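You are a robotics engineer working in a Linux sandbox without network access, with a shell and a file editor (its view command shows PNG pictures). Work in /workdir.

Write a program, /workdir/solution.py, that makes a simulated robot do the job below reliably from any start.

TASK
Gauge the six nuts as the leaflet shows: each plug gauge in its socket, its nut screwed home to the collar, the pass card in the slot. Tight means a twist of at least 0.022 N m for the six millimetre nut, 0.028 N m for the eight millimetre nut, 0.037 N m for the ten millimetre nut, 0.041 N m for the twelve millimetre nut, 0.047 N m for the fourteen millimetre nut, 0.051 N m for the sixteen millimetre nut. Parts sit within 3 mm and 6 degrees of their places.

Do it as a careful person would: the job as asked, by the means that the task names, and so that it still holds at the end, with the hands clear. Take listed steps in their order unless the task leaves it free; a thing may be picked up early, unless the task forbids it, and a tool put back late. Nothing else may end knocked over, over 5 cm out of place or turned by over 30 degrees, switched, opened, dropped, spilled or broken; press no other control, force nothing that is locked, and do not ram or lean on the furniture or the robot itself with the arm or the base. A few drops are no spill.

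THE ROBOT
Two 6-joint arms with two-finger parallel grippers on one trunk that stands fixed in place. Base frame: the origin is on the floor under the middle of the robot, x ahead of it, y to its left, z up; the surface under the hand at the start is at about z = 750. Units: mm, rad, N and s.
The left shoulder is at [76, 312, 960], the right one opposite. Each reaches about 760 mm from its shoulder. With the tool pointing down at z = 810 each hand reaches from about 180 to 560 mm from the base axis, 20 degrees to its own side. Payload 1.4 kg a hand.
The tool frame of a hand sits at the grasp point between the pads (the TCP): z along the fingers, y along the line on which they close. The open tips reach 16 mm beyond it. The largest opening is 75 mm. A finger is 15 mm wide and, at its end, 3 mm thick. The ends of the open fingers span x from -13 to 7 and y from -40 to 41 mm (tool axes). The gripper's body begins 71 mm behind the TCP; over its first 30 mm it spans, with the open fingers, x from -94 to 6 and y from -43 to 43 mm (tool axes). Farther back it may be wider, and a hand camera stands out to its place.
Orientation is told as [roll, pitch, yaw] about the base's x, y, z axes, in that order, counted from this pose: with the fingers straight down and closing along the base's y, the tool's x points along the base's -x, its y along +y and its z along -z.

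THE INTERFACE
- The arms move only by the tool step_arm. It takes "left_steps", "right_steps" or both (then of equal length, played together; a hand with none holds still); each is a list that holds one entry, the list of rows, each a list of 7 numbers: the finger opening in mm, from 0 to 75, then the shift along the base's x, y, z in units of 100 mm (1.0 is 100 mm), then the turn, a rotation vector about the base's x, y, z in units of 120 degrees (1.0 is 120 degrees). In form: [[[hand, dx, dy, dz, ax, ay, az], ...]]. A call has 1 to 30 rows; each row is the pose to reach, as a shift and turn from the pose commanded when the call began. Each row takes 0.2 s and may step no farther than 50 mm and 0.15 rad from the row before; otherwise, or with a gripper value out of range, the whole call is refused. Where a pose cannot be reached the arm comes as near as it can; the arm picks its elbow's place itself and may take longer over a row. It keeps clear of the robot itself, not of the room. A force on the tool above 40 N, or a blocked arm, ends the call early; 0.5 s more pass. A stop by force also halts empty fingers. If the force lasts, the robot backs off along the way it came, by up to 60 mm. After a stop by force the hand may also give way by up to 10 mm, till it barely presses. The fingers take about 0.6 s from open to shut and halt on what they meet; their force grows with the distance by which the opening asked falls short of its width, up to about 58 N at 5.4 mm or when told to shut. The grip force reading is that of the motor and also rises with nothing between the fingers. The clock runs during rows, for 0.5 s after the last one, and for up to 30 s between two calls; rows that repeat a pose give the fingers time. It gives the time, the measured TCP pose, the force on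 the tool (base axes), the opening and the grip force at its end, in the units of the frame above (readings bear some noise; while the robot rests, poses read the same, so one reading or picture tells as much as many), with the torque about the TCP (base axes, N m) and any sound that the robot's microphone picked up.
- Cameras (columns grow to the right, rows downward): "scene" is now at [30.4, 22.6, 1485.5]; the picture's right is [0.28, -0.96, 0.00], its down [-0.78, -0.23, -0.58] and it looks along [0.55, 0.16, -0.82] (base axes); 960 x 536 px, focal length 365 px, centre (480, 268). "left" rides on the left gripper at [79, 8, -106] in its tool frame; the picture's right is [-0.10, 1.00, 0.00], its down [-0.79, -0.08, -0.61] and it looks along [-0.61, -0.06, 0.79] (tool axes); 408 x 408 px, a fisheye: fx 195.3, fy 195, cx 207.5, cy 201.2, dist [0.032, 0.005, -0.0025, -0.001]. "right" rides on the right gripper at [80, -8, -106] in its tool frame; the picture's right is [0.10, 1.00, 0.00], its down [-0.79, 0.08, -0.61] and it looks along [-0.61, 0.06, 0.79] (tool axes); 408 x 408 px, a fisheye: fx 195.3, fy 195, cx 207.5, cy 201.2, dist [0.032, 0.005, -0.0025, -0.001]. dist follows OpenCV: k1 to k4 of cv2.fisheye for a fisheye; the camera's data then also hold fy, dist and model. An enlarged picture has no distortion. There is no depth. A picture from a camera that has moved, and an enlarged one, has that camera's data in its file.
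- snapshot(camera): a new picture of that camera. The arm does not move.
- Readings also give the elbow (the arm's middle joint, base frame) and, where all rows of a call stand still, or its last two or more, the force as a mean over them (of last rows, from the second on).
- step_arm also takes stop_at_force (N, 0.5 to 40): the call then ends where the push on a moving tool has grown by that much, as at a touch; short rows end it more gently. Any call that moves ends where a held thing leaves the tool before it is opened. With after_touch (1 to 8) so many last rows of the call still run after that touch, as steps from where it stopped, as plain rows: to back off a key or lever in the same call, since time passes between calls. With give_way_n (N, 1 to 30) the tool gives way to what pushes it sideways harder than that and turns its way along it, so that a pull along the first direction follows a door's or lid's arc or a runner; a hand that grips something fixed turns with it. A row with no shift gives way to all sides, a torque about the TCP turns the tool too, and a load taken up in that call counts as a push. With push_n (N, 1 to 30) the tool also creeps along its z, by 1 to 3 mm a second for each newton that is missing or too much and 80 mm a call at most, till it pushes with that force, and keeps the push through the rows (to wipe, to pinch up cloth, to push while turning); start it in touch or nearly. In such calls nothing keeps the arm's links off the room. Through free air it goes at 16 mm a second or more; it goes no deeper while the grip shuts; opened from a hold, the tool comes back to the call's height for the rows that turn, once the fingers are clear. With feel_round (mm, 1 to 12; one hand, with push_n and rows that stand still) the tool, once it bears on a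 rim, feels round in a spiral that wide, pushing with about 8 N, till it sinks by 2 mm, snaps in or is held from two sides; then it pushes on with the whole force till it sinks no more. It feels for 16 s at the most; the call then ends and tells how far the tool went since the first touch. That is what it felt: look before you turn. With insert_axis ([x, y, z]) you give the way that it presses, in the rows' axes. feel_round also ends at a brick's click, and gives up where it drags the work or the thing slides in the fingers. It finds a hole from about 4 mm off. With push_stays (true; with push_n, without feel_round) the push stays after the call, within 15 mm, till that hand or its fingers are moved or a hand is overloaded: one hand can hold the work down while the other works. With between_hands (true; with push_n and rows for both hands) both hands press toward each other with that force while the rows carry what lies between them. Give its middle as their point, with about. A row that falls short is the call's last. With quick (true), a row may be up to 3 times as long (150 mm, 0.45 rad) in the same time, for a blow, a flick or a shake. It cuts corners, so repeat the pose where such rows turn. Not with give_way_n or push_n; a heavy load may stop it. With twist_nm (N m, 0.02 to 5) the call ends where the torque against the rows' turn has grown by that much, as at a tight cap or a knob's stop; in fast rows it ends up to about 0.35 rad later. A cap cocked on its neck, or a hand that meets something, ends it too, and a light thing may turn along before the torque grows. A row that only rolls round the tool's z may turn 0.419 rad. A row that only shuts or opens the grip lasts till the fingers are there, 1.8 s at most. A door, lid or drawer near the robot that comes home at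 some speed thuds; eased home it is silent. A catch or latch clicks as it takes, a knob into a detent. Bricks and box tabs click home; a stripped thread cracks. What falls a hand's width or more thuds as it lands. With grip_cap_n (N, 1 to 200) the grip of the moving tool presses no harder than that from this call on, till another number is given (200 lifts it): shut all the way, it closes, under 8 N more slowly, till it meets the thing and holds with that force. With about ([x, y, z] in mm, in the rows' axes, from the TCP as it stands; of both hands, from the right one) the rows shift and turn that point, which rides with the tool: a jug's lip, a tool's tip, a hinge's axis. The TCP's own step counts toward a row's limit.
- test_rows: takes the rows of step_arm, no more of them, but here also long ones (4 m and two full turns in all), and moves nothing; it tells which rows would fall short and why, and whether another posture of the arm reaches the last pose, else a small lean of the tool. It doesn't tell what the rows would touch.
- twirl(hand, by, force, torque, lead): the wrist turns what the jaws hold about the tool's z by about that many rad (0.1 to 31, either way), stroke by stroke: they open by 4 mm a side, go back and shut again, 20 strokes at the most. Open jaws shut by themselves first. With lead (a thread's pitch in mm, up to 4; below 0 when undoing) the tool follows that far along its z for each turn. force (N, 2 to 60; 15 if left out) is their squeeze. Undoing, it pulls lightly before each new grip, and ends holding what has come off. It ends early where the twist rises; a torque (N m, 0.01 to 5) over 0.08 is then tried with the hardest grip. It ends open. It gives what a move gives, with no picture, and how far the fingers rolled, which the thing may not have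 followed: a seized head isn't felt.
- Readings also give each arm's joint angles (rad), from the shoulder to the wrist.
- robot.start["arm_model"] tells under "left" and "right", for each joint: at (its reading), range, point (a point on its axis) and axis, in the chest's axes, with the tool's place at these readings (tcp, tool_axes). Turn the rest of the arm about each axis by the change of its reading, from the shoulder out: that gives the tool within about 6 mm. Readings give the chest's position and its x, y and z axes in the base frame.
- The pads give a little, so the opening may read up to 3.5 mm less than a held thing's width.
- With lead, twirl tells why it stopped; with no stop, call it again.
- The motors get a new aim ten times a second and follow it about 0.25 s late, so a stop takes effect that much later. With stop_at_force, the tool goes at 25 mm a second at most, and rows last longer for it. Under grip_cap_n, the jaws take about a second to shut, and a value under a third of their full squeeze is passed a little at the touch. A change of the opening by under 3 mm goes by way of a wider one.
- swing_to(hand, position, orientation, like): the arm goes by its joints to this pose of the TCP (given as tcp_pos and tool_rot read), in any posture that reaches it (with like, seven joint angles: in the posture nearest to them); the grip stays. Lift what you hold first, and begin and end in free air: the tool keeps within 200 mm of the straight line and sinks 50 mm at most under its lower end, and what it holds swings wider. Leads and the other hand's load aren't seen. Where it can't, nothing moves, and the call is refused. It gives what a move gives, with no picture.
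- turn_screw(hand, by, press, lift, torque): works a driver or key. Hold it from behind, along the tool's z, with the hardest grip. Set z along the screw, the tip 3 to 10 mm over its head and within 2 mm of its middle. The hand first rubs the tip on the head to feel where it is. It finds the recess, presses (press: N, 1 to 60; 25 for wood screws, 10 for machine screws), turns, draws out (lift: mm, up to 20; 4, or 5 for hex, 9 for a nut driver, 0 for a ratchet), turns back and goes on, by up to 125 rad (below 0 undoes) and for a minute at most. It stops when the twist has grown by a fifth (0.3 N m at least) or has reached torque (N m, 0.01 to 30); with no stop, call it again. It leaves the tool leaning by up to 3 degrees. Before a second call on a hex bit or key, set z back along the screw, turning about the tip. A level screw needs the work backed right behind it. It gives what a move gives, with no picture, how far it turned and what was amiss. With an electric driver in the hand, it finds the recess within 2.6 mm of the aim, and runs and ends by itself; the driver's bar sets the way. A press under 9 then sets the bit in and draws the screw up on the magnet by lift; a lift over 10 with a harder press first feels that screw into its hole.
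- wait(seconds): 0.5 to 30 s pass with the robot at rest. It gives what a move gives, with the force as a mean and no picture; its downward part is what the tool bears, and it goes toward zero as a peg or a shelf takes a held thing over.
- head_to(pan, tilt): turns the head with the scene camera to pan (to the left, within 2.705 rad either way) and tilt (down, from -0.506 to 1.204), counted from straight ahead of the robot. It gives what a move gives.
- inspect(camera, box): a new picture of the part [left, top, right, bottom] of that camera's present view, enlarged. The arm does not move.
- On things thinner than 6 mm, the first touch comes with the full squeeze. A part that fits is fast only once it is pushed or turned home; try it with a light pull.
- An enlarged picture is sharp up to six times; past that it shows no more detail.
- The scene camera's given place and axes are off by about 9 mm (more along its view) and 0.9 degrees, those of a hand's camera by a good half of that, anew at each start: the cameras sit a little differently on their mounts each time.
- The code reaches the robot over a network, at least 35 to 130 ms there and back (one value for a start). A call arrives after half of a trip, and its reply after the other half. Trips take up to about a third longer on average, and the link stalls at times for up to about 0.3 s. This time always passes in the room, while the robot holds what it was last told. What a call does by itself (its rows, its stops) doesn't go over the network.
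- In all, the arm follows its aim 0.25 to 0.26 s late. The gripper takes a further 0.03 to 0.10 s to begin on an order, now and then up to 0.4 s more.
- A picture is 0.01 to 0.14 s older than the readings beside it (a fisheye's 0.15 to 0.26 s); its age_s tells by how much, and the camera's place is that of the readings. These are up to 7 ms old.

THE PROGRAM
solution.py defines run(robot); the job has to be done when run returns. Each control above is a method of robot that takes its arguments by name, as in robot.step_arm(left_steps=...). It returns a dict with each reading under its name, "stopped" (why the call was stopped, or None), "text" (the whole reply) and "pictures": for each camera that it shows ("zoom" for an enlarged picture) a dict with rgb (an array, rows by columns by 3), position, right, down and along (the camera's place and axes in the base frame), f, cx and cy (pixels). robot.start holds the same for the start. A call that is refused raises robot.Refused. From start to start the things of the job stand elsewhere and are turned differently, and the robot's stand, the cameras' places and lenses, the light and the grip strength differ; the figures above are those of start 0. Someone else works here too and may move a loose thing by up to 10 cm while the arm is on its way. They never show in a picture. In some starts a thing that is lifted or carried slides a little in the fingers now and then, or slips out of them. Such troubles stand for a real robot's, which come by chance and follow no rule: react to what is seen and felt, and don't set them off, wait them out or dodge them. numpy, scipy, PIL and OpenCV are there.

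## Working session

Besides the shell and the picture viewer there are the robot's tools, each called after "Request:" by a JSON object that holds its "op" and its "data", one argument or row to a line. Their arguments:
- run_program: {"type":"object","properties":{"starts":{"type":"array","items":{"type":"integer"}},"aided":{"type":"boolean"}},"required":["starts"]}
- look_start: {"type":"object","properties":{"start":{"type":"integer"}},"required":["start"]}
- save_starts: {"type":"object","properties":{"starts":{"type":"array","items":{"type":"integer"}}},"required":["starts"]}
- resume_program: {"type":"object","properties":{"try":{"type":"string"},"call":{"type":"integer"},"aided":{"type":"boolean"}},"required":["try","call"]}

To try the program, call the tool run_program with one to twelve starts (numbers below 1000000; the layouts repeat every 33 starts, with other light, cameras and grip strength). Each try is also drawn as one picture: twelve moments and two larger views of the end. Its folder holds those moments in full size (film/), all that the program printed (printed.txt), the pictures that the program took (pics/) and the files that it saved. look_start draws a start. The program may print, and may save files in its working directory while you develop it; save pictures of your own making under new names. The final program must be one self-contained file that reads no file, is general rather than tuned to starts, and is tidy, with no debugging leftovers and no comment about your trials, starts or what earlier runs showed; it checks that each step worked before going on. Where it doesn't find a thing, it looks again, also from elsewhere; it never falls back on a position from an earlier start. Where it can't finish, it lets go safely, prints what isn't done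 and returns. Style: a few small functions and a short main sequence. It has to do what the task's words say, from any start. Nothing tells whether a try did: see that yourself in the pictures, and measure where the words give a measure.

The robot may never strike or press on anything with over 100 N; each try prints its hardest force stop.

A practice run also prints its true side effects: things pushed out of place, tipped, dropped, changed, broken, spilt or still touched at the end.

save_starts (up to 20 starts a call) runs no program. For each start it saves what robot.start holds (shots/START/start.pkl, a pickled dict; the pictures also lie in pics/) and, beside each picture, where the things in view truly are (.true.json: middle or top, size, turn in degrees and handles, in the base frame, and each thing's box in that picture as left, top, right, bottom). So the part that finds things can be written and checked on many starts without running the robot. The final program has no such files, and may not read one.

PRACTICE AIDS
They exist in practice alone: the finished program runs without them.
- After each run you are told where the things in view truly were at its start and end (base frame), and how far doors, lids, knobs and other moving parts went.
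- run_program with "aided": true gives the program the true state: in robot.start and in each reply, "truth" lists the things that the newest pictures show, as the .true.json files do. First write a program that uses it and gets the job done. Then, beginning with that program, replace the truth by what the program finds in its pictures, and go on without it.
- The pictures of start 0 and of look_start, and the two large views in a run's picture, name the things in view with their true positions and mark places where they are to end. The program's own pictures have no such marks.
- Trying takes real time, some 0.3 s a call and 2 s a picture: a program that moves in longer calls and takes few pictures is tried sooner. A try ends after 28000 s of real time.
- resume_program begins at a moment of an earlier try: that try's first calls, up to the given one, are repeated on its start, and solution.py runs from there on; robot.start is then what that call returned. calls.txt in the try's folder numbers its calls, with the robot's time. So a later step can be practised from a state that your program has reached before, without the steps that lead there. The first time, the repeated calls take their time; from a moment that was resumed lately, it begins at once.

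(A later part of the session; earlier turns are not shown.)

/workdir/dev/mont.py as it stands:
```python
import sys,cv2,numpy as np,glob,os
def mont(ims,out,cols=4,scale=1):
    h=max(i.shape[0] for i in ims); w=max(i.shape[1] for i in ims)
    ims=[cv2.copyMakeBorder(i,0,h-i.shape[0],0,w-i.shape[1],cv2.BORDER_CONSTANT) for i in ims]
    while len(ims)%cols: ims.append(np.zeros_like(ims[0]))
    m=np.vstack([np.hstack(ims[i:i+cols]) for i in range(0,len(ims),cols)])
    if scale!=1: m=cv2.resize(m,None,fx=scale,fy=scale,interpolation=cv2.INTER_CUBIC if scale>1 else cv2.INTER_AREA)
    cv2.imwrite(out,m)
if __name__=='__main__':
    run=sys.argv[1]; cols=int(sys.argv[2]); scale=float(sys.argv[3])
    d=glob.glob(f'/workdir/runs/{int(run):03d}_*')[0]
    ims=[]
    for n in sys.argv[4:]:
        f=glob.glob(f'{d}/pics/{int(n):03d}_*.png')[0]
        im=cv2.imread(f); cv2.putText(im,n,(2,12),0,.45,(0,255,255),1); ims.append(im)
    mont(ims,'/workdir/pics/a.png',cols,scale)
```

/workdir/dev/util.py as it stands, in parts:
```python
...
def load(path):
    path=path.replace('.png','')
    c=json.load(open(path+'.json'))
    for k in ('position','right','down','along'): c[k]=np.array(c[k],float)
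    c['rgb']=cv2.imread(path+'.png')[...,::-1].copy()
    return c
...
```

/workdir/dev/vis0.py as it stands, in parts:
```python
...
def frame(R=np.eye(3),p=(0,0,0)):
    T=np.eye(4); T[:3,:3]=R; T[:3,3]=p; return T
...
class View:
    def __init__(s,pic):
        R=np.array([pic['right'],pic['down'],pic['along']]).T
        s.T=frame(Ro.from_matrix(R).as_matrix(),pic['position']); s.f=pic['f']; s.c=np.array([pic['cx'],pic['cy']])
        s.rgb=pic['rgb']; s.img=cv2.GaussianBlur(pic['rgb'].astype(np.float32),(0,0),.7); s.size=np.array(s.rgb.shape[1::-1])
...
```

View /workdir/pics/a.png

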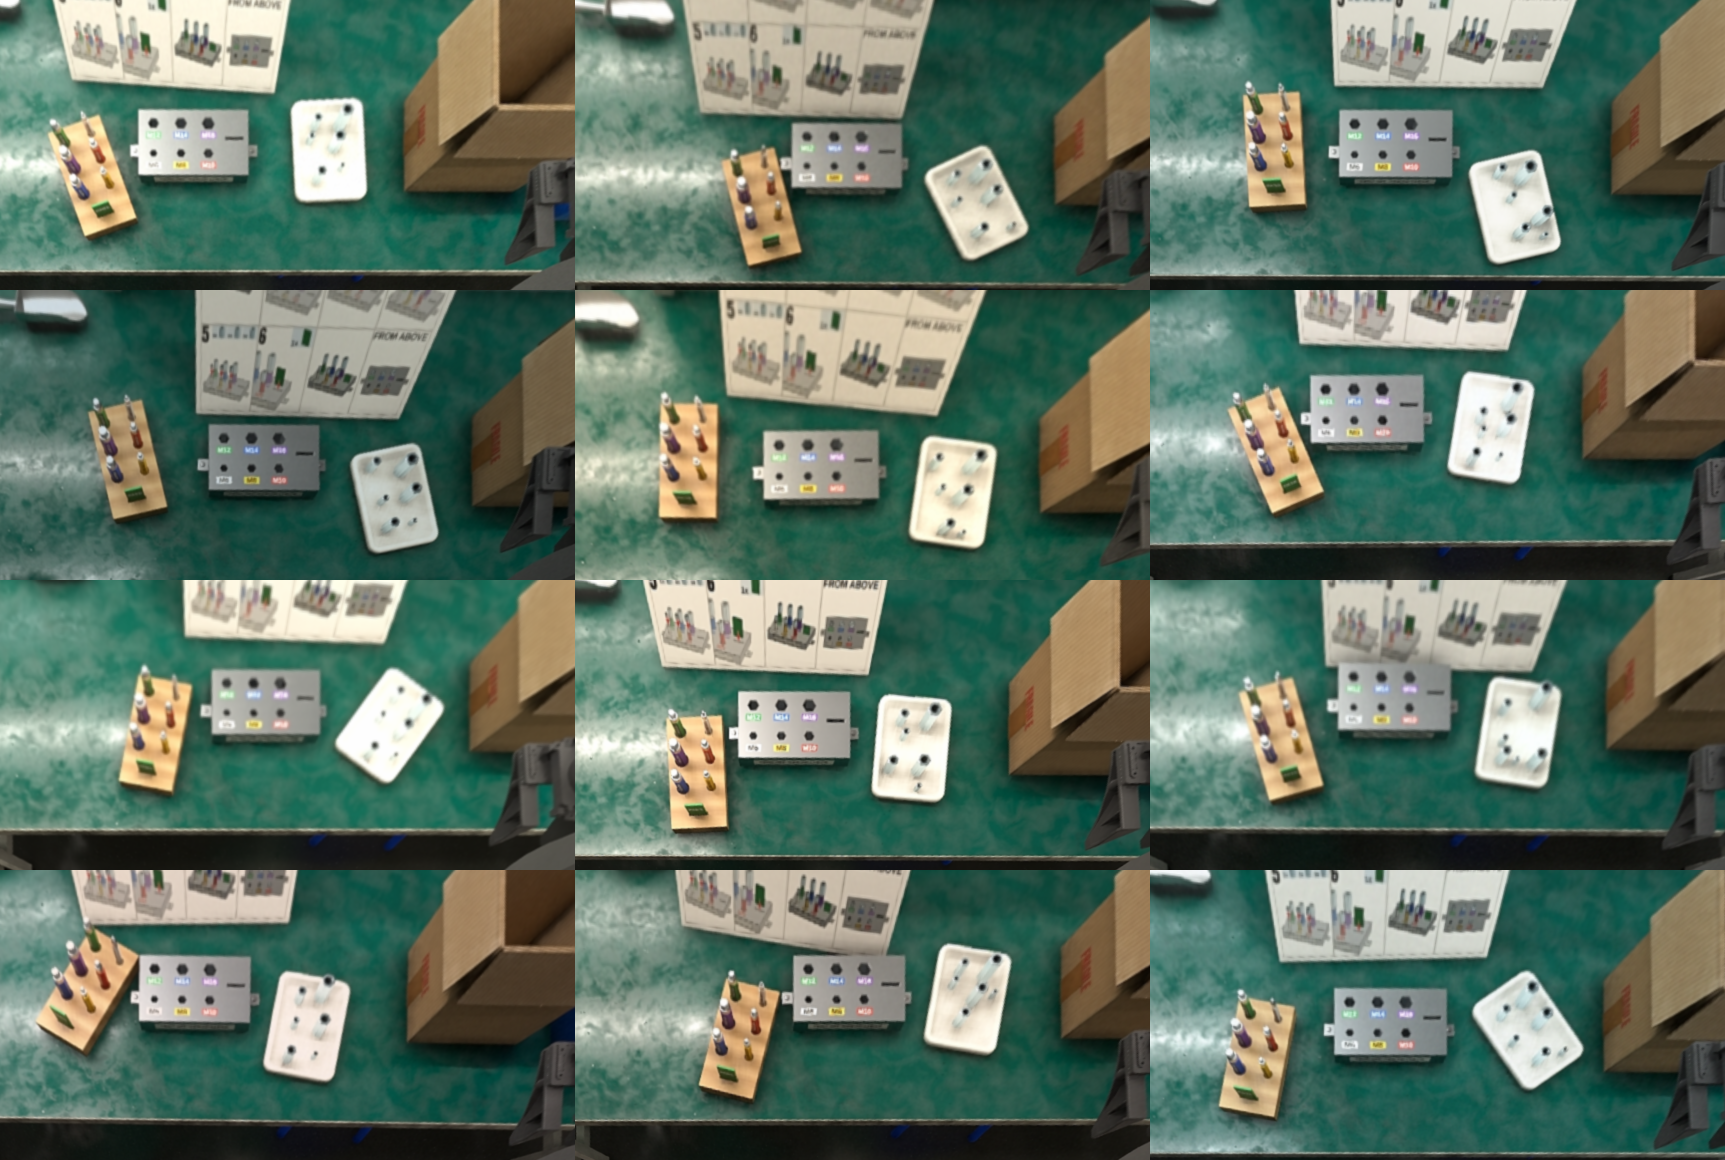

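```bash
cd /workdir/dev; cat > p1_geom.py <<'EOF'
import cv2
import numpy as np
from numpy.linalg import inv, norm
from scipy.spatial import ConvexHull
from scipy.spatial.transform import Rotation

DEG = np.pi / 180
RANDOM = np.random.default_rng(0)


# ---------------------------------------------------------------- poses (4 x 4, mm)

def pose(shift=(0, 0, 0), turn=(0, 0, 0)):
    T = np.eye(4)
    T[:3, :3] = Rotation.from_rotvec(turn).as_matrix()
    T[:3, 3] = shift
    return T


def nudge(x):
    return pose(x[:3], x[3:6])


def as_vector(T):
    return np.r_[T[:3, 3], Rotation.from_matrix(T[:3, :3]).as_rotvec()]


def apply(T, points):
    return np.asarray(points) @ T[:3, :3].T + T[:3, 3]


def unit(v):
    return v / np.maximum(norm(v, axis=-1, keepdims=True), 1e-9)


def up(height):
    return pose((0, 0, height))


def spin(angle):
    return pose(turn=(0, 0, angle))


def heading_of(T):
    return np.arctan2(T[1, 0], T[0, 0])


def wrap(angle, period=2 * np.pi):
    return (angle + period / 2) % period - period / 2


def solve(misfit, start, spread, tolerance, rounds=3):
    """Robust least squares; the unknowns are expected within `spread` of zero."""
    x = np.array(start, float)
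    for _ in range(rounds):
        r = misfit(x)
        J = np.stack([(misfit(x + 1e-4 * e) - r) / 1e-4 for e in np.eye(len(x))], 1)
        weighted = J.T / (1 + (r / tolerance) ** 2)
        x -= np.linalg.solve(weighted @ J + np.diag(spread ** -2.0), weighted @ r + x / spread ** 2)
    return x


EOF
cat > p2_models.py <<'EOF'
# ---------------------------------------------------------------- shapes of the things

TABLE = 750.0
SIZES = (6, 8, 10, 12, 14, 16)
PITCH = dict(zip(SIZES, (1.0, 1.25, 1.5, 1.75, 2.0, 2.0)))
NUT_FLATS = dict(zip(SIZES, (10, 13, 17, 19, 22, 24)))
GAUGE_LENGTH = dict(zip(SIZES, (75, 76.25, 77.5, 78.75, 80, 80)))
SOCKETS = dict(zip(SIZES, [(u, v) for v in (-22, 38) for u in (-80, -25, 30)]))
SLOT = (82.2, 8)
HOLES = dict(zip(SIZES, ((28, 80), (28, -30), (28, 25), (-28, 80), (-28, -30), (-28, 25))))
CARD_HOLE = (0, -82)
FIXTURE_TOP, HOLDER_TOP, TRAY_FLOOR, HOLE_FLOOR = 30.0, 26.0, 3.0, 6.0
G = dict(hex=60., collar=70., cr=2., tr=0., tip=.6, hole=1.5, bore=.5, cham=.09, ring=.0, rim=7., rimz=9., corner=15., tw=73., tl=103., hw=109.5, hl=219.5, bevel=.5)


class Body:
    """Edges (point, direction, radius of rounding) to look for, and convex solids that hide and block."""

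    def __init__(self, name, edges, solids):
        self.name, self.edges, self.pose = name, np.vstack(edges), None
        self.planes = [np.unique(ConvexHull(s).equations.round(4), axis=0) for s in solids]
        self.corners = np.vstack(solids)

    def outline(self, eye):
        point, along, radius = self.edges[:, :3], self.edges[:, 3:6], self.edges[:, 6:]
        side = unit(np.cross(along, apply(inv(self.pose), eye) - point))
        return point + radius * side, along


def ngon(radius, z, count=12, at=(0, 0)):
    angle = np.arange(count) * 2 * np.pi / count
    return np.c_[at[0] + radius * np.cos(angle), at[1] + radius * np.sin(angle), np.full(count, z)]


def hexagon(flats, z, at=(0, 0)):
    return ngon(flats / 3 ** .5, z, 6, at)


def rectangle(width, length, z, at=(0, 0)):
    return np.array([(at[0] + u * width / 2, at[1] + v * length / 2, z)
                     for u, v in ((-1, -1), (1, -1), (1, 1), (-1, 1))])


def lines(starts, ends, count, trim=.15, radius=0):
    starts, ends = np.array(starts, float), np.array(ends, float)
    share = np.linspace(trim, 1 - trim, count)[:, None, None]
    points = (starts + share * (ends - starts)).reshape(-1, 3)
    return np.c_[points, np.tile(unit(ends - starts), (count, 1)), np.full(len(points), radius)]


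def loop(corners, count, trim=.15, radius=0):
    return lines(corners, np.roll(corners, -1, 0), count, trim, radius)


def circle(radius, z, count=20, at=(0, 0)):
    points = ngon(radius, z, count, at)
    return np.c_[points, unit(np.cross((0, 0, 1), points - (*at, z))), np.zeros(count)]


def barrel(radius, low, high, count):
    return np.vstack([lines([(0, 0, low)], [(0, 0, high)], count, .2, r) for r in (radius, -radius)])


def prism(base, height):
    return np.vstack([base, base + (0, 0, height)])


def make_fixture():
    z = FIXTURE_TOP
    edges = [loop(rectangle(219.2, 129.2, z), 30, .03), loop(rectangle(38, 7.5, z, SLOT), 4, .25)]
    for size, (u, v) in SOCKETS.items():
        edges += [loop(hexagon(size + 8.45, z, (u, v)), 3, .25), loop(rectangle(30, 13, z, (u, v - 23.9)), 5)]
    return Body("fixture", edges, [prism(rectangle(220, 130, 0), z)])


def make_holder():
    z = HOLDER_TOP
    edges = [loop(rectangle(G['hw'], G['hl'], z), 40, .03)]
    edges += [circle((size + 5) / 3 ** .5 + G['hole'], z, 16, at) for size, at in HOLES.items()]
    return Body("holder", edges, [prism(rectangle(110, 220, 0), z)])


def make_tray():
    r, c = G['rim'], G['corner']
    centres = rectangle(2 * (G['tw'] - r - c), 2 * (G['tl'] - r - c), G['rimz'])
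    arcs = [centre + c * np.array([(np.cos(a), np.sin(a), 0) for a in (2 + k + np.arange(5) / 4) * np.pi / 2])
            for k, centre in enumerate(centres)]
    edges = [lines(arc[:-1], arc[1:], 2, .25, r) for arc in arcs]
    edges.append(lines([arc[-1] for arc in arcs], [arc[0] for arc in arcs[1:] + arcs[:1]], 40, .02, r))
    return Body("tray", edges, [prism(rectangle(120, 180, 0), TRAY_FLOOR)])


def make_gauge(size):
    flats, top = size + 5, GAUGE_LENGTH[size]
    hexed, collar, wide, thread = G['hex'], G['collar'], size / 2 + G['cr'], size / 2 + G['tr']
    tip = G['tip'] * PITCH[size]
    edges = [lines(hexagon(flats, 0), hexagon(flats, hexed), 14, .05), loop(hexagon(flats, G['bevel']), 4, .25),
             barrel(wide, hexed, collar, 5), barrel(thread, collar, top - tip, 4),
             circle(wide, hexed), circle(wide, collar), circle(thread - tip, top)]
    solids = [prism(hexagon(flats, 0), hexed), prism(ngon(wide, hexed), collar - hexed),
              np.vstack([ngon(thread, collar), ngon(thread, top - tip), ngon(thread - tip, top)])]
    return Body(f"M{size} gauge", edges, solids)


def make_nut(size):
    flats, length = NUT_FLATS[size], 3 * size
    cut = G['cham'] * flats
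    face = flats / 2 + G['ring']
    edges = [lines(hexagon(flats, cut), hexagon(flats, length - cut), 12, .08),
             circle(face, 0, 30), circle(face, length, 30), circle(size * G['bore'], length, 24)]
    solid = np.vstack([ngon(face, 0), hexagon(flats, cut), hexagon(flats, length - cut), ngon(face, length)])
    return Body(f"M{size} nut", edges, [solid])


def make_card():
    foot, top = rectangle(34, 4, 0), rectangle(34, 4, 62)
    return Body("pass card", [lines(foot, top, 14, .05), loop(foot, 8), loop(top, 8)], [np.vstack([foot, top])])


EOF
cat > p3_vision.py <<'EOF'
# ---------------------------------------------------------------- fitting shapes to pictures

class View:
    """One undistorted picture. Its `pose` is where the camera is believed to be."""

    def __init__(self, picture):
        self.pose = pose(picture["position"])
        axes = np.array([picture["right"], picture["down"], picture["along"]]).T
        self.pose[:3, :3] = Rotation.from_matrix(axes).as_matrix()
        self.focal, self.centre = picture["f"], np.array([picture["cx"], picture["cy"]]) - .5
        self.image = cv2.GaussianBlur(np.float32(picture["rgb"]), (0, 0), .7)
        self.size = np.array(self.image.shape[1::-1])

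    def project(self, points):
        return points[..., :2] / np.maximum(points[..., 2:], 1) * self.focal + self.centre

    def pixels(self, points):
        return self.project(apply(inv(self.pose), points))

    def colours(self, pixels):
        pixels = np.float32(pixels)
        return cv2.remap(self.image, pixels[..., 0], pixels[..., 1], cv2.INTER_LINEAR, borderMode=cv2.BORDER_REPLICATE)

    def inside(self, pixels, margin=3):
        return ((pixels > margin) & (pixels < self.size - 1 - margin)).all(-1)

    def nearest_edges(self, pixels, normals, reach):
        """How far along each normal the likeliest edge lies, and its contrast."""
        steps = np.arange(-reach - 2, reach + 2.1, .5)
        rays = pixels[:, None] + steps[:, None] * normals[:, None]
        profile = sum(self.colours(rays + k * normals[:, None, ::-1] * (-1, 1)) for k in (-1.2, 0, 1.2)) / 3
        slope, steps = norm(profile[:, 4:] - profile[:, :-4], axis=2) / 2, steps[3:-3]
        before, here, after = slope[:, :-2], slope[:, 1:-1], slope[:, 2:]
        merit = (here >= before) * (here > after) * here / (here + 15) * np.exp(-.85 * (steps / reach) ** 2)
        best = np.arange(len(pixels)), merit.argmax(1)
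        between = .25 * (before - after)[best] / np.minimum((before + after - 2 * here)[best], -1e-6)
        found = merit[best] > 0
        return np.where(found, steps[best[1]] + between, 0), found * here[best]

    def edge_maps(self, blur):
        """For eight directions, how near each pixel is to an edge that faces that way."""
        gx, gy = (cv2.Sobel(self.image, cv2.CV_32F, *order) / 8 for order in ((1, 0), (0, 1)))
        xx, xy, yy = (gx * gx).sum(2), (gx * gy).sum(2), (gy * gy).sum(2)
        disc = cv2.getStructuringElement(cv2.MORPH_ELLIPSE, (2 * int(blur) + 1,) * 2)
        maps = []
        for c, s in np.float32([(np.cos(a), np.sin(a)) for a in np.arange(8) * np.pi / 8]):
            power = xx * c * c + 2 * xy * c * s + yy * s * s
            strength = (power / (xx + yy + 1e-3)) ** 4 * power / (power + 25)
            maps.append(cv2.GaussianBlur(cv2.dilate(strength, disc), (0, 0), blur))
        return np.array(maps) - np.mean(maps, 0)


def hidden(points, eye, body, margin):
    """Which sight lines pass through the body, grown by the margin."""
    to_body = inv(body.pose)
    points, eye = apply(to_body, points), apply(to_body, eye)
    blocked = np.zeros(len(points), bool)
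    for planes in body.planes:
        start = points @ planes[:, :3].T + planes[:, 3] - margin
        rate = (eye - points) @ planes[:, :3].T + 1e-9
        enter = np.where(rate < 0, -start / rate, 0).max(1).clip(0)
        blocked |= enter < np.where(rate > 0, -start / rate, 1).min(1).clip(None, 1)
    return blocked


def visible_edges(view, body, others, margin=0):
    """Pairs of neighbouring points on the body's edges in sight, in the body's frame."""
    eye = view.pose[:3, 3]
    local, along = body.outline(eye)
    points = apply(body.pose, local)
    keep = view.inside(view.pixels(points), 3 - margin) & (apply(inv(view.pose), points)[:, 2] > 30)
    keep[keep] = ~hidden(points[keep], eye, body, -.15)
    for other in others:
        if other is not body and other.pose is not None:
            keep[keep] = ~hidden(points[keep], eye, other, -.3 if other.name in ("holder", "tray", "fixture") else 1)
    return local[keep], local[keep] + .1 * along[keep]


def match_edges(view, body, others, reach):
    """The body's edge points in sight, with the pixel, normal and weight of the edge found for each."""
    local, ahead = visible_edges(view, body, others)
    if not len(local):
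        return local, np.zeros((0, 2)), np.zeros((0, 2)), np.zeros(0)
    pixels = view.pixels(apply(body.pose, local))
    normals = unit(view.pixels(apply(body.pose, ahead)) - pixels)[:, ::-1] * (1, -1)
    offset, contrast = view.nearest_edges(pixels, normals, reach)
    return local, pixels + offset[:, None] * normals, normals, (contrast > 2) * contrast / (contrast + 8)


def align(views, loose, others, camera=None, reaches=(10, 6, 4, 2.5, 2)):
    """Move the camera (within the spread `camera`) and the bodies in `loose` ({body: spread, or None
    to hold it}) till their edges lie on those in the views, which all share one camera pose."""
    spreads = {key: np.array(s, float) for key, s in [("camera", camera), *loose.items()] if s is not None}
    free = {key: np.flatnonzero(s) for key, s in spreads.items()}
    origin = {"camera": views[0].pose, **{body: body.pose for body in loose}}
    spread = np.concatenate([spreads[key][free[key]] for key in free])

    def poses(x):
        moved, used = dict(origin), 0
        for key, index in free.items():
            step = np.zeros(6)
            step[index], used = x[used:used + len(index)], used + len(index)
            moved[key] = origin[key] @ nudge(step)
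        return moved

    def misfit(x):
        moved = poses(x)
        to_camera = inv(moved["camera"])
        return np.concatenate([((view.project(apply(to_camera @ moved[body], local)) - found) * normals).sum(1) * weight
                               for view, body, (local, found, normals, weight) in matches])

    x = np.zeros(len(spread))
    for reach in reaches:
        matches = [(view, body, match_edges(view, body, others, reach)) for view in views for body in loose]
        x = solve(misfit, x, spread, reach / 4)
        moved = poses(x)
        for view in views:
            view.pose = moved["camera"]
        for body in loose:
            body.pose = moved[body]


def agreement(views, body, others):
    """The share of the body's edge points in sight that lie on an edge, and their number."""
    hits = []
    for view in views:
        local, found, _, weight = match_edges(view, body, others, 3)
        hits += list((norm(view.pixels(apply(body.pose, local)) - found, axis=1) < 1.2) & (weight > 0))
    return sum(hits) / max(len(hits), 1), len(hits)


def search(view, bodies, others, centre, spread, blurs=(8, 5, 3, 2)):
    """The rigid move of the bodies, about the frame `centre`, that lays most of their edges on the view's."""
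    pairs = [[apply(inv(centre) @ body.pose, p) for p in visible_edges(view, body, others, 40)] for body in bodies]
    points, ahead = (np.vstack(p) for p in zip(*pairs))
    chosen = RANDOM.permutation(len(points))[:200]
    to_camera, moves = inv(view.pose) @ centre, np.zeros((1, 6))
    for blur, scale, count in zip(blurs, (1, .3, .12, .05), (4000, 2000, 1500, 1000)):
        moves = moves[RANDOM.integers(len(moves), size=count)] + RANDOM.normal(size=(count, 6)) * spread * scale
        turns = (to_camera[:3, :3] @ Rotation.from_rotvec(moves[:, 3:]).as_matrix()).transpose(0, 2, 1)
        a, b = (view.project(p[chosen] @ turns + apply(to_camera, moves[:, None, :3])) for p in (points, ahead))
        facing = np.round(np.arctan2(a[..., 0] - b[..., 0], b[..., 1] - a[..., 1]) * 8 / np.pi).astype(int) % 8
        column, row = np.clip(np.round(a), 0, view.size - 1).astype(int).transpose(2, 0, 1)
        score = (view.edge_maps(blur)[facing, row, column] * view.inside(a, 0)).sum(1)
        moves = moves[np.argsort(-score)[:30]]
    return centre @ nudge(moves[0]) @ inv(centre)


EOF
cat > build.sh <<'EOF'
#!/bin/bash
cd /workdir/dev; cat p[0-9]*_*.py > core.py
EOF
chmod +x build.sh; ./build.sh
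cat > tools.py <<'EOF'
import pickle, glob, time, cv2, numpy as np
import core
from core import *
from mont import mont
np.set_printoptions(precision=2, suppress=True, linewidth=200)
def rundir(run,start=None):
    return glob.glob(f'/workdir/runs/{run:03d}_start{start if start is not None else "*"}')[0]
def loadlog(run,start=None): return pickle.load(open(rundir(run,start)+'/log.pkl','rb'))
def pictures(log):
    out=[];last=None
    for i,(n,k,r) in enumerate(log):
        if 't' in r: last=r
        if n=='inspect': out.append(dict(i=i,cam=k['camera'],pic=r['pictures']['zoom'],state=last,truth=r.get('truth')))
    return out
def draw(view,bodies,others=(),scale=2,flip=False):
    im=cv2.resize(view.image[...,::-1].clip(0,255).astype(np.uint8),None,fx=scale,fy=scale,interpolation=cv2.INTER_CUBIC)
    for b in bodies:
        if b.pose is None: continue
        local,found,n,w=match_edges(view,b,others,3)
        px=view.pixels(apply(b.pose,local)); ok=(norm(px-found,axis=1)<1.2)&(w>0)
        for p,o in zip((px+.5)*scale-.5,ok):
            cv2.circle(im,(int(round(p[0]*16)),int(round(p[1]*16))),12,(0,255,0) if o else (255,0,255),-1,cv2.LINE_AA,4)
    return im[::-1,::-1].copy() if flip else im
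def vec(T):
    v=as_vector(T); v[3:]/=DEG; return v
NAMES=dict(zip(SIZES,('white','yellow','red','green','blue','purple')))
WORDS=dict(zip(SIZES,('six','eight','ten','twelve','fourteen','sixteen')))
EOF
cat > dims.py <<'EOF'
from tools import *
log=loadlog(4); pics=pictures(log); T={t['name']:t for t in log[0][2]['truth']}
def at(n): t=T[n]; return pose((*t['centre'][:2],t['foot_top_z'][0]),(0,0,t['yaw']*DEG))
def build():
    return [make_holder()]+[make_gauge(s) for s in SIZES]+[make_card()],[make_tray()]+[make_nut(s) for s in SIZES]
H,N=build()
H[0].pose=at('wooden gauge holder')
for b,s in zip(H[1:],SIZES): b.pose=H[0].pose@pose((*HOLES[s],6))
H[7].pose=H[0].pose@pose((*CARD_HOLE,6))
N[0].pose=at('first off tray')
for b,s in zip(N[1:],SIZES): b.pose=at(WORDS[s]+' millimetre nut')
CAM=np.array([8,8,8,.05,.05,.05]); groups=[]; ims=[]
for B,js in ((H,[[1],[28,29],[30,31],[32,33],[34,35],[36,37]]),(N,[[2],[38,39],[40,41],[42,43],[44,45]])):
    for j in js:
        vs=[View(pics[k]['pic']) for k in j]; t0=time.time()
        M=search(vs[0],B,B,vs[0].pose,CAM*([1,1,1,.3,.3,.3] if len(j)==1 else 1))
        for v in vs: v.pose=inv(M)@v.pose
        align(vs,{b:None for b in B},B,CAM)
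        print(j,[np.round(agreement(vs,b,B)[0],2) for b in B],time.time()-t0)
        groups.append((B,vs))
pickle.dump((H,N,groups),open('dims.pkl','wb'))
mont([draw(groups[i][1][k],groups[i][0],groups[i][0],2,True) for i,k in ((2,0),(2,1),(8,0),(8,1))],'../pics/a.png',2)
EOF
python3 dims.py
```

```text
[1] [np.float64(1.0), np.float64(0.76), np.float64(0.84), np.float64(0.87), np.float64(0.84), np.float64(0.85), np.float64(0.83), np.float64(0.84)] 0.5946757793426514
[28, 29] [np.float64(1.0), np.float64(0.78), np.float64(0.84), np.float64(0.73), np.float64(0.84), np.float64(0.93), np.float64(0.8), np.float64(0.0)] 0.3511965274810791
[30, 31] [np.float64(1.0), np.float64(0.71), np.float64(0.78), np.float64(0.78), np.float64(0.86), np.float64(0.66), np.float64(0.81), np.float64(0.0)] 0.3593766689300537
[32, 33] [np.float64(1.0), np.float64(0.72), np.float64(0.66), np.float64(0.83), np.float64(0.82), np.float64(0.75), np.float64(0.86), np.float64(0.0)] 0.36668920516967773
[34, 35] [np.float64(0.95), np.float64(0.77), np.float64(0.65), np.float64(0.75), np.float64(0.55), np.float64(0.76), np.float64(0.78), np.float64(0.93)] 0.3937084674835205
[36, 37] [np.float64(1.0), np.float64(0.56), np.float64(0.0), np.float64(0.9), np.float64(0.88), np.float64(0.0), np.float64(1.0), np.float64(0.0)] 0.3464791774749756
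[2] [np.float64(0.93), np.float64(0.45), np.float64(0.83), np.float64(0.74), np.float64(0.52), np.float64(0.88), np.float64(0.88)] 0.5502984523773193
[38, 39] [np.float64(0.77), np.float64(0.0), np.float64(0.72), np.float64(0.77), np.float64(0.0), np.float64(0.69), np.float64(0.73)] 0.31387972831726074
[40, 41] [np.float64(0.54), np.float64(0.32), np.float64(0.7), np.float64(0.67), np.float64(0.82), np.float64(0.78), np.float64(0.78)] 0.3313281536102295
[42, 43] [np.float64(0.91), np.float64(0.46), np.float64(0.86), np.float64(0.61), np.float64(0.73), np.float64(0.71), np.float64(0.79)] 0.33615827560424805
[44, 45] [np.float64(0.66), np.float64(0.31), np.float64(0.79), np.float64(0.47), np.float64(0.87), np.float64(0.78), np.float64(0.44)] 0.3355429172515869
```

View /workdir/pics/a.png

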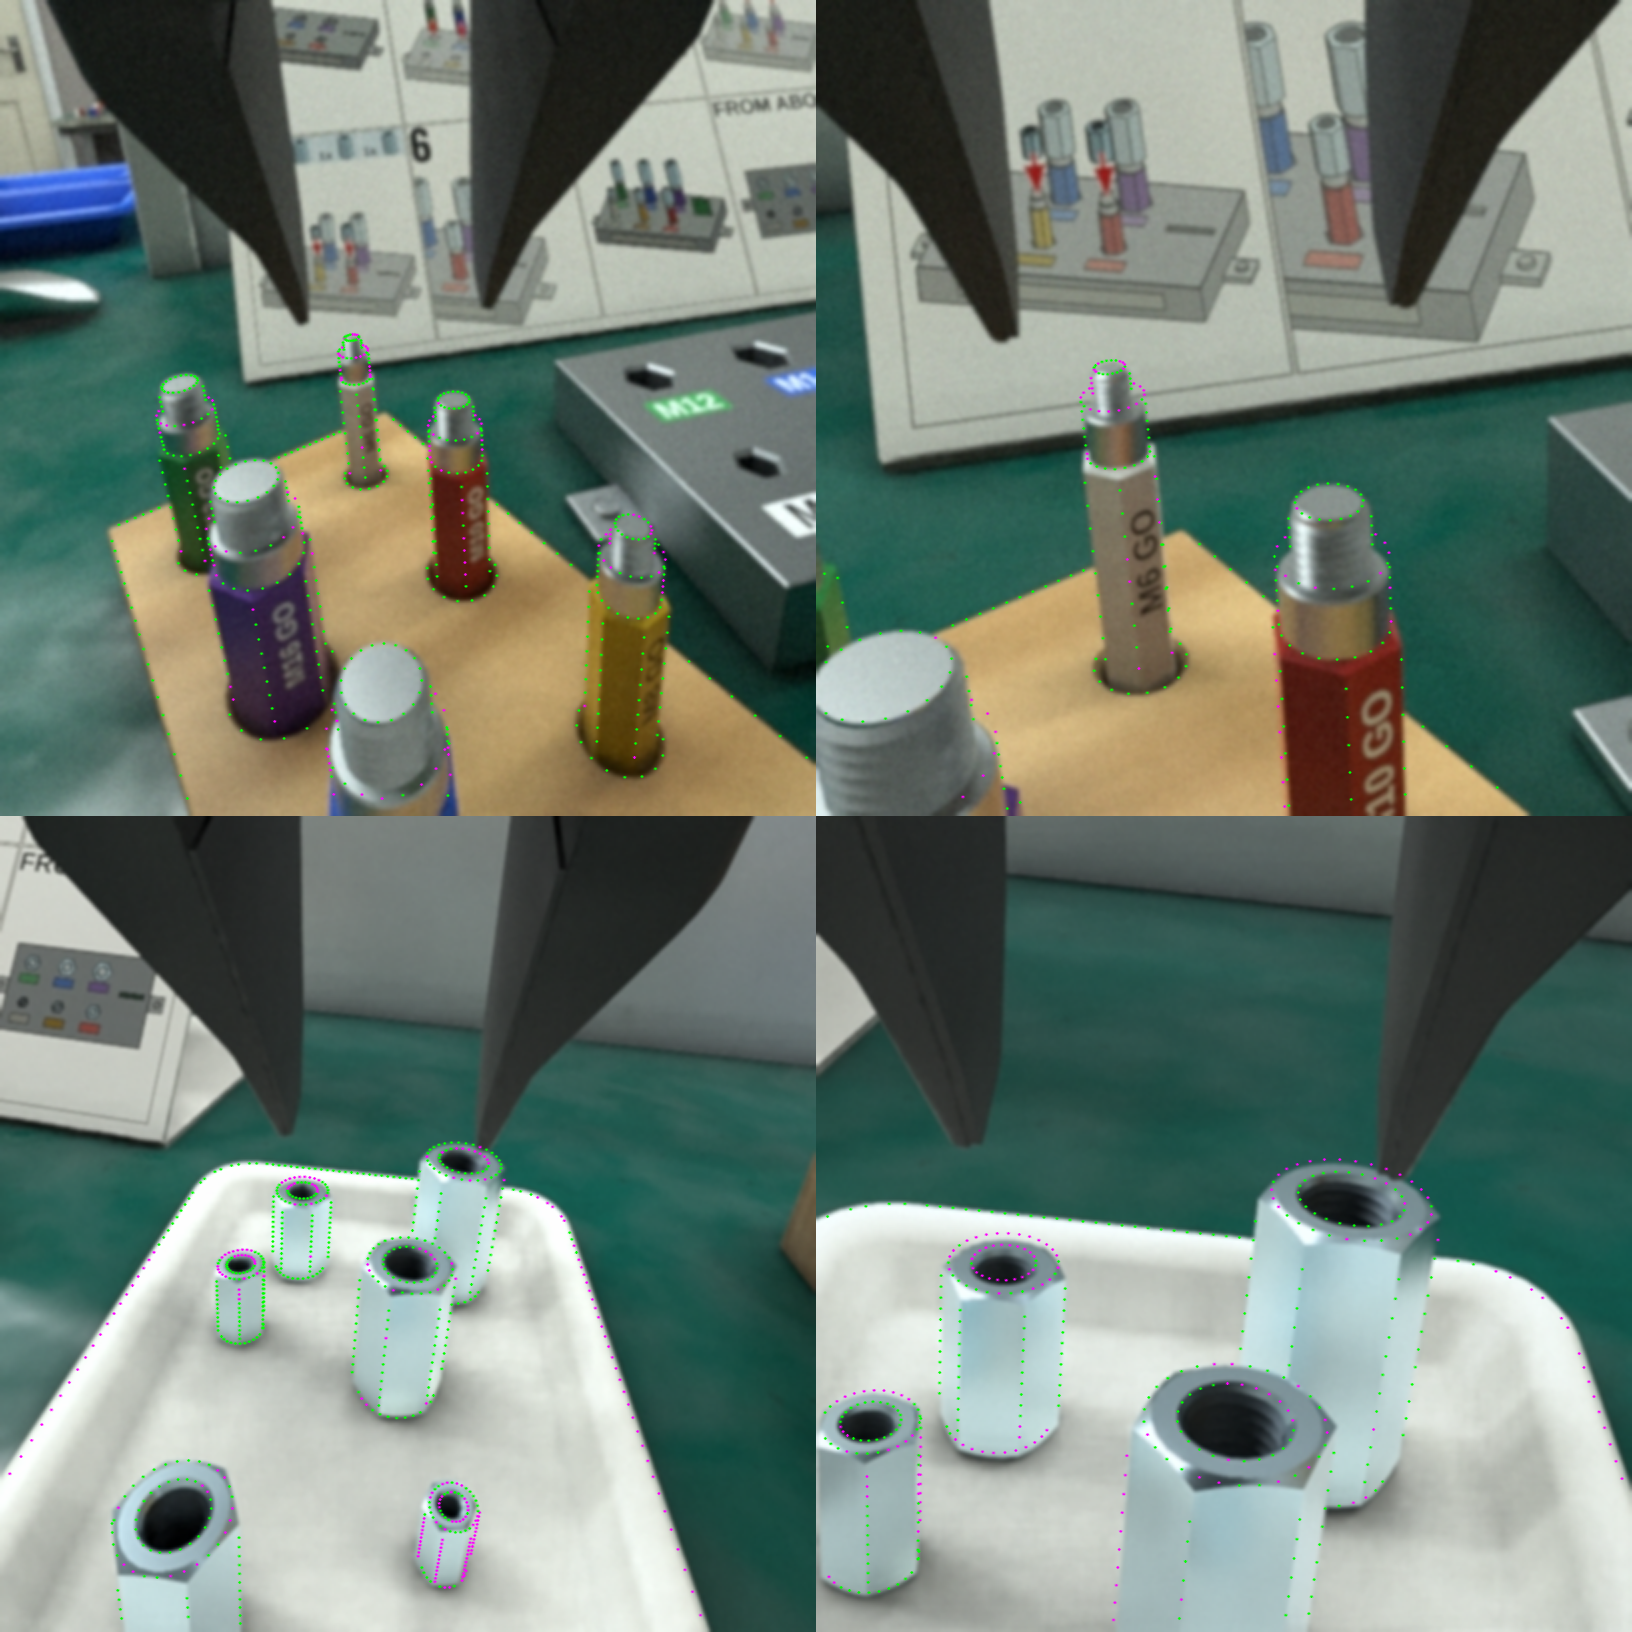

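```bash
cd /workdir/dev; cat > dims2.py <<'EOF'
from tools import *
H,N,groups=pickle.load(open('dims.pkl','rb'))
G=core.G; G['collar']=68
class Light(Body):
    def __init__(s,name,edges,solids): s.name,s.edges=name,np.vstack(edges)
def build(k,light=False):
    core.Body=Light if light else Body
    return [[make_holder()]+[make_gauge(s) for s in SIZES]+[make_card()],[make_tray()]+[make_nut(s) for s in SIZES]][k] 
for k,B0,keys in ((0,H,['hex','collar','cr','tr','tip','hole','hl']),(1,N,['bore','cham','ring','rim','rimz','corner','tw','tl'])):
    gs=[vs for B,vs in groups if B is B0 or B[0].name==B0[0].name]
    poses=[b.pose for b in B0]
    dof=[[ ]]+[[0,1,5] if k else [0,1,3,4,5]]*(len(B0)-1)
    if k: dof[0]=[0,1,5]
    for reach in (8,6,4,3,2,2):
        B=build(k)
        for b,p in zip(B,poses): b.pose=p
        M=[]
        for gi,vs in enumerate(gs):
            for v in vs:
                for bi,b in enumerate(B):
                    local,found,n,w=match_edges(v,b,B,reach)
                    allp=b.outline(v.pose[:3,3])[0]
                    if len(local): M.append((gi,v,bi,[np.argmin(norm(allp-p,axis=1)) for p in local],found,n,w))
        g0=np.array([G[q] for q in keys]); cams=[vs[0].pose for vs in gs]
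        cache={}
        def unpack(x):
            for q,val in zip(keys,g0+x[:len(keys)]): G[q]=val
            key=x[:len(keys)].tobytes()
            if key not in cache: cache[key]=build(k,True)
            Bx=cache[key]; i=len(keys)
            for b,p,d in zip(Bx,poses,dof):
                s=np.zeros(6); s[d]=x[i:i+len(d)]; i+=len(d); b.pose=p@nudge(s)
            C=[c@nudge(x[i+6*j:][:6]) for j,c in enumerate(cams)]
            return Bx,C
        def f(x):
            Bx,C=unpack(x)
            return np.concatenate([((v.project(apply(inv(C[gi])@Bx[bi].pose,Bx[bi].outline(C[gi][:3,3])[0][idx]))-found)*n).sum(1)*w for gi,v,bi,idx,found,n,w in M])
        sp=np.r_[np.full(len(keys),2.),np.concatenate([np.array([1,1,1,.02,.02,.1])[d] for d in dof]),np.tile([5,5,5,.03,.03,.03],len(gs))]
        x=solve(f,np.zeros(len(sp)),sp,reach/4,2)
        Bx,C=unpack(x); poses=[b.pose for b in Bx]
        for vs,c in zip(gs,C):
            for v in vs: v.pose=c
        print({q:round(float(G[q]),2) for q in keys})
    B=build(k)
    for b,p in zip(B,poses): b.pose=p; print(b.name,vec(inv(poses[0])@p))
    for vs in gs: print([round(float(agreement(vs,b,B)[0]),2) for b in B])
    cv2.imwrite(f'../pics/d{k}.png',np.hstack([draw(gs[2][0],B,B,2,True),draw(gs[2][1],B,B,2,True)]))
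cv2.imwrite('../pics/a.png',np.vstack([cv2.imread(f'../pics/d{k}.png') for k in (0,1)]))
EOF
python3 dims2.py
```

```text
{'hex': 59.94, 'collar': 67.9, 'cr': 1.69, 'tr': -0.2, 'tip': 0.51, 'hole': 1.53, 'hl': 219.35}
{'hex': 59.92, 'collar': 67.88, 'cr': 1.67, 'tr': -0.23, 'tip': 0.49, 'hole': 1.52, 'hl': 219.35}
{'hex': 59.89, 'collar': 67.89, 'cr': 1.67, 'tr': -0.24, 'tip': 0.49, 'hole': 1.52, 'hl': 219.38}
{'hex': 59.88, 'collar': 67.9, 'cr': 1.67, 'tr': -0.23, 'tip': 0.49, 'hole': 1.51, 'hl': 219.39}
{'hex': 59.86, 'collar': 67.93, 'cr': 1.68, 'tr': -0.23, 'tip': 0.48, 'hole': 1.51, 'hl': 219.41}
{'hex': 59.86, 'collar': 67.95, 'cr': 1.67, 'tr': -0.24, 'tip': 0.48, 'hole': 1.51, 'hl': 219.42}
holder [ 0.  0.  0.  0.  0. -0.]
M6 gauge [27.8  80.09  6.    0.21  0.08  0.86]
M8 gauge [ 27.37 -30.24   6.    -0.19   0.53   0.45]
M10 gauge [27.77 24.43  6.   -0.34  0.1  -0.36]
M12 gauge [-28.03  79.77   6.    -0.08   0.06  -0.34]
M14 gauge [-28.1  -29.36   6.     0.51   0.1   -0.68]
M16 gauge [-28.04  25.68   6.     0.63   0.04  -0.39]
pass card [ -0.93 -83.06   6.01  -1.2    0.86   0.59]
[1.0, 0.94, 0.91, 0.97, 0.93, 0.94, 0.93, 0.98]
[1.0, 0.85, 0.93, 0.79, 0.92, 1.0, 0.9, 0.0]
[1.0, 0.77, 0.83, 0.82, 0.92, 0.77, 0.89, 0.0]
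[1.0, 0.74, 0.84, 0.89, 0.93, 0.88, 0.9, 0.0]
[0.95, 0.9, 0.82, 0.81, 0.6, 0.82, 0.85, 0.95]
[1.0, 0.64, 0.0, 0.85, 0.94, 0.0, 0.92, 0.0]
{'bore': 0.5, 'cham': -0.25, 'ring': -0.14, 'rim': 6.67, 'rimz': 9.81, 'corner': 14.12, 'tw': 73.77, 'tl': 103.91}
{'bore': 0.5, 'cham': 0.38, 'ring': -0.14, 'rim': 6.48, 'rimz': 8.89, 'corner': 14.47, 'tw': 74.36, 'tl': 104.57}
{'bore': 0.51, 'cham': 0.64, 'ring': -0.24, 'rim': 7.1, 'rimz': 9.57, 'corner': 13.56, 'tw': 73.94, 'tl': 104.36}
{'bore': 0.51, 'cham': 0.83, 'ring': -0.23, 'rim': 7.48, 'rimz': 9.63, 'corner': 13.08, 'tw': 73.88, 'tl': 104.29}
{'bore': 0.51, 'cham': 0.76, 'ring': -0.23, 'rim': 7.53, 'rimz': 9.63, 'corner': 12.99, 'tw': 73.9, 'tl': 104.31}
{'bore': 0.51, 'cham': 0.78, 'ring': -0.23, 'rim': 7.53, 'rimz': 9.63, 'corner': 12.98, 'tw': 73.9, 'tl': 104.32}
tray [ 0. -0.  0.  0.  0. -0.]
M6 nut [ 23.13 -36.25   3.     0.     0.   127.7 ]
M8 nut [-38.13  23.11   3.     0.     0.   -17.24]
M10 nut [-26.06  55.39   3.     0.     0.     0.06]
M12 nut [-25.97 -55.36   3.     0.     0.     0.48]
M14 nut [11.1   8.99  3.    0.    0.   10.13]
M16 nut [26.2  55.44  3.    0.    0.   -0.14]
[0.98, 0.81, 0.86, 0.9, 0.81, 0.91, 0.91]
[1.0, 0.0, 0.69, 0.92, 0.0, 0.92, 0.86]
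[1.0, 0.75, 0.83, 0.88, 0.91, 0.88, 0.87]
[0.99, 0.91, 0.98, 0.83, 0.92, 0.87, 0.82]
[0.85, 0.81, 0.85, 0.79, 0.87, 0.81, 0.55]
```

```bash
cd /workdir/dev; python3 - <<'EOF'
import re
s=open('p2_models.py').read()
s=re.sub(r"G = dict\(.*\n","HEX_LENGTH, COLLAR_TOP = 60.0, 68.0\n",s)
s=s.replace("G['hw'], G['hl']","109.4, 219.4").replace("G['hole']","1.5")
s=s.replace("""    r, c = G['rim'], G['corner']
    centres = rectangle(2 * (G['tw'] - r - c), 2 * (G['tl'] - r - c), G['rimz'])
    arcs = [centre + c * np.array([(np.cos(a), np.sin(a), 0) for a in (2 + k + np.arange(5) / 4) * np.pi / 2])
            for k, centre in enumerate(centres)]
    edges = [lines(arc[:-1], arc[1:], 2, .25, r) for arc in arcs]
    edges.append(lines([arc[-1] for arc in arcs], [arc[0] for arc in arcs[1:] + arcs[:1]], 40, .02, r))
""","""    rim = 7.5
    arcs = [centre + np.roll(ngon(13, 0, 16), 8 - 4 * k, 0)[:5] for k, centre in enumerate(rectangle(106.8, 167.6, 9.6))]
    edges = [lines(arc[:-1], arc[1:], 2, .25, rim) for arc in arcs]
    edges.append(lines([arc[-1] for arc in arcs], [arc[0] for arc in arcs[1:] + arcs[:1]], 40, .02, rim))
""")
s=s.replace("G['hex'], G['collar'], size / 2 + G['cr'], size / 2 + G['tr']","HEX_LENGTH, COLLAR_TOP, size / 2 + 1.7, size / 2 - .23").replace("G['tip']",".48").replace("G['bevel']",".5")
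s=s.replace("G['cham']",".06").replace("flats / 2 + G['ring']","flats / 2 - .23").replace("G['bore']",".51")
s=s.replace("GAUGE_LENGTH = dict(zip(SIZES, (75, 76.25, 77.5, 78.75, 80, 80)))\n","").replace("GAUGE_LENGTH[size]","COLLAR_TOP + 2 + 5 * PITCH[size]")
open('p2_models.py','w').write(s)
EOF
cat > p4_survey.py <<'EOF'
# ---------------------------------------------------------------- finding the things from the head

class Trouble(Exception):
    """A step did not work."""


ON_TABLE = (5, 5, 0, 0, 0, .05)
IN_HOLE = (.7, .7, 0, .012, .012, .05)
BENCH_GREEN = (35, 110, 90)
LOOKS = {"fixture": ((220, 130), (140, 140, 140), FIXTURE_TOP),
         "holder": ((110, 220), (215, 160, 100), HOLDER_TOP),
         "tray": ((146, 206), (235, 230, 220), 12)}


def top_view(view, height, step=4):
    """The bench as seen from straight above, with the x and y of each pixel."""
    grid = np.stack(np.meshgrid(np.arange(130., 830, step), np.arange(-750., 550, step), indexing="ij"), -1)
    points = np.dstack([grid, np.full(grid.shape[:2], TABLE + height)])
    return view.colours(view.pixels(points)), grid


def likely_places(view, name, step=4):
    """Poses at which a slab of the thing's size and colour stands out from the bench, best first."""
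    (width, length), colour, height = LOOKS[name]
    image, grid = top_view(view, height, step)
    half = 36
    offsets = np.stack(np.meshgrid(*[np.arange(-half, half + 1.) * step] * 2, indexing="ij"), -1)
    green = image[..., 1] - np.maximum(image[..., 0], image[..., 2] * .9)
    bench = cv2.GaussianBlur(np.float32(green > .08 * image[..., 1]), (0, 0), 1)
    tint = unit(image + 1) - unit(np.float32(colour))
    alike = np.exp(-(tint ** 2).sum(2) / .03) * np.minimum(image.mean(2) / np.mean(colour) * 1.6, 1) * (1 - bench)
    scores = []
    for angle in np.arange(0, 180, 5) * DEG:
        outside = (np.abs(offsets @ spin(angle)[:2, :2]) - (width / 2, length / 2)).max(2)
        slab, border = np.float32(outside < 0), np.float32((outside > 0) & (outside < 20))
        scores.append(cv2.filter2D(np.float32(alike), -1, slab / slab.sum() - .7 * border / border.sum()))
    score, angles, places = np.max(scores, 0), np.argmax(scores, 0) * 5 * DEG, []
    for _ in range(3):
        best = np.unravel_index(score.argmax(), score.shape)
        places.append(pose((*grid[best], TABLE), (0, 0, angles[best])))
        score[norm(grid - grid[best], axis=2) < 100] = -1
    return places


class Bench:
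    """What stands where. The head camera's view of the bench sets the frame for everything."""

    def __init__(self, robot):
        self.robot, self.correction = robot, np.eye(4)
        self.fixture, self.holder, self.tray, self.card = make_fixture(), make_holder(), make_tray(), make_card()
        self.gauges = {size: make_gauge(size) for size in SIZES}
        self.nuts = {size: make_nut(size) for size in SIZES}
        self.in_holder = {self.card: CARD_HOLE, **{self.gauges[size]: HOLES[size] for size in SIZES}}
        self.on_tray = list(self.nuts.values())
        self.things = [self.fixture, self.holder, self.tray, self.card, *self.gauges.values(), *self.on_tray]
        self.wide = None

    def view(self, reply, name):
        view = View(reply["pictures"][name])
        view.pose = self.correction @ view.pose
        return view

    def look(self):
        self.wide = self.view(self.robot.snapshot(camera="scene"), "scene")

    def close_up(self, points):
        pixels = self.wide.pixels(points)
        low, high = (np.clip(p, 0, self.wide.size) for p in (pixels.min(0) - 6, pixels.max(0) + 6))
        if (high - low).min() < 5:
            raise Trouble("a thing lies outside the head camera's view")
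        return self.view(self.robot.inspect(camera="scene", box=[*map(float, low), *map(float, high)]), "zoom")

    def put(self, base, place):
        base.pose = place
        if base is self.holder:
            for part, hole in self.in_holder.items():
                part.pose = place @ pose((*hole, HOLE_FLOOR))

    def find(self, base):
        """Find the fixture, the holder or the tray. Returns a close view of it."""
        width, length = LOOKS[base.name][0]
        for place in likely_places(self.wide, base.name):
            view = self.close_up(apply(place, prism(rectangle(width, length, 0), 70)))
            trials = []
            for way_round in (place, place @ spin(np.pi)):
                self.put(base, way_round)
                group = [base, *self.in_holder] if base is self.holder else [base]
                self.put(base, search(view, group, self.things, base.pose, (5, 5, 5, 0, 0, .05), (6, 4, 3, 2)) @ base.pose)
                align([view], {base: (3, 3, 10, .02, .02, .03)}, self.things)
                self.put(base, base.pose)
                trials.append((np.mean([agreement([view], body, self.things)[0] for body in group[:1] + group]), base.pose))
            quality, found = max(trials, key=lambda trial: trial[0])
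            if quality > .5:
                eye, top = view.pose[:3, 3], found[:3, 3]
                on_table = eye + (top - eye) * (TABLE - eye[2]) / (top[2] - eye[2])
                self.put(base, pose(on_table, (0, 0, heading_of(found))))
                return view
        base.pose = None
        raise Trouble(f"the {base.name} was not found")

    def survey(self):
        """Find everything, and level the head camera by the things that stand on the bench."""
        self.look()
        bases = (self.fixture, self.holder, self.tray)
        views = [self.find(base) for base in bases]
        before = views[0].pose
        align(views, dict.fromkeys(bases, (20, 20, 0, 0, 0, .03)), self.things, (9, 9, 9, .015, .015, .015), (12, 8, 5, 3, 2))
        self.correction = views[0].pose @ inv(before) @ self.correction
        self.put(self.holder, self.holder.pose)
        align(views[1:2], dict.fromkeys(self.in_holder, IN_HOLE), self.things, reaches=(4, 2.5, 2))
        self.find_nuts(views[2])

    def find_nuts(self, view):
        """Tell the standing nuts apart by fitting each size to each dark bore over the tray."""
        eye = view.pose[:3, 3]
        grey = view.image.mean(2)
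        dark = np.uint8(grey < .42 * cv2.dilate(grey, np.ones((25, 25))))
        _, _, boxes, centres = cv2.connectedComponentsWithStats(cv2.morphologyEx(dark, cv2.MORPH_OPEN, np.ones((3, 3))))
        others = [thing for thing in self.things if thing not in self.on_tray]
        trials = []
        for (_, _, width, _, _), centre in zip(boxes[1:], centres[1:]):
            ray = view.pose[:3, :3] @ (*((centre - view.centre) / view.focal), 1)
            for size, nut in self.nuts.items():
                depth = (TABLE + TRAY_FLOOR + 3 * size - eye[2]) / ray[2]
                foot = eye + ray * depth - (0, 0, 3 * size)
                fits = .6 < width * depth / view.focal / size < 1.5
                if nut in self.on_tray and fits and (np.abs(apply(inv(self.tray.pose), foot)[:2]) < (70, 100)).all():
                    for angle in np.arange(4) * 15 * DEG:
                        nut.pose = pose(foot, (0, 0, angle))
                        align([view], {nut: (1.5, 1.5, 0, 0, 0, .2)}, others, reaches=(4, 2.5, 2))
                        trials.append((agreement([view], nut, others)[0], nut, nut.pose))
        found = {}
        for quality, nut, place in sorted(trials, key=lambda trial: -trial[0]):
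            top = view.pixels(apply(place, (0, 0, nut.corners[:, 2].max())))
            if quality > .45 and nut not in found and all(norm(top - other[1]) > 10 for other in found.values()):
                found[nut] = place, top
        for nut in self.on_tray:
            nut.pose = found[nut][0] if nut in found else None
        if found:
            align([view], dict.fromkeys(found, (1, 1, 0, 0, 0, .1)), self.things, reaches=(3, 2, 2))


EOF
./build.sh; cat > t_wide.py <<'EOF'
from tools import *
import json
for s in range(33,45):
    log=loadlog(5,s); pic=[r for n,k,r in log if n=='snapshot'][0]['pictures']['scene']; v=View(pic)
    T={}
    for c in ('scene','left','right'):
        for t in json.load(open(f'../shots/{s-33}/pics/000_{c}.true.json'))['things']: T[t['name']]=t
    t0=time.time()
    P={n:likely_places(v,n) for n in LOOKS}
    f=lambda p:np.r_[p[:2,3],heading_of(p)/DEG].round().astype(int)
    tr=lambda n:np.array([*T[n]['centre'][:2],T[n]['yaw']%180]).astype(int)
    print(s,f(P['fixture'][0]),f(P['holder'][0])-tr('wooden gauge holder'),f(P['tray'][0])-tr('first off tray'),round(time.time()-t0,1))
EOF
python3 t_wide.py
```

```text
33 [486  14  90] [-3 -1  0] [1 7 2] 0.3
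34 [ 458 -142   90] [-25  -6   0] [-25   4  -1] 0.3
35 [486 -90  90] [-6  2  2] [-4 -4  2] 0.3
36 [642 546   0] [ 2 13  2] [ 3 17 -2] 0.3
37 [426 -90  90] [-18  -1   1] [-10  -7  -1] 0.3
38 [ 498 -278  170] [-8  6  2] [-4  3  0] 0.3
39 [ 526 -130   90] [-8  0  1] [-9 21  1] 0.3
40 [486 -38  90] [-7  1  2] [-4  0  0] 0.3
41 [ 466 -330  170] [-3  0 -1] [-3  5 -1] 0.3
42 [538  14  90] [-5 -7  0] [-4  5  0] 0.3
43 [ 514 -378  170] [-4 -8 -1] [ 0 -7  0] 0.3
44 [470 -78  90] [-20   9   1] [-18  11   0] 0.3
```

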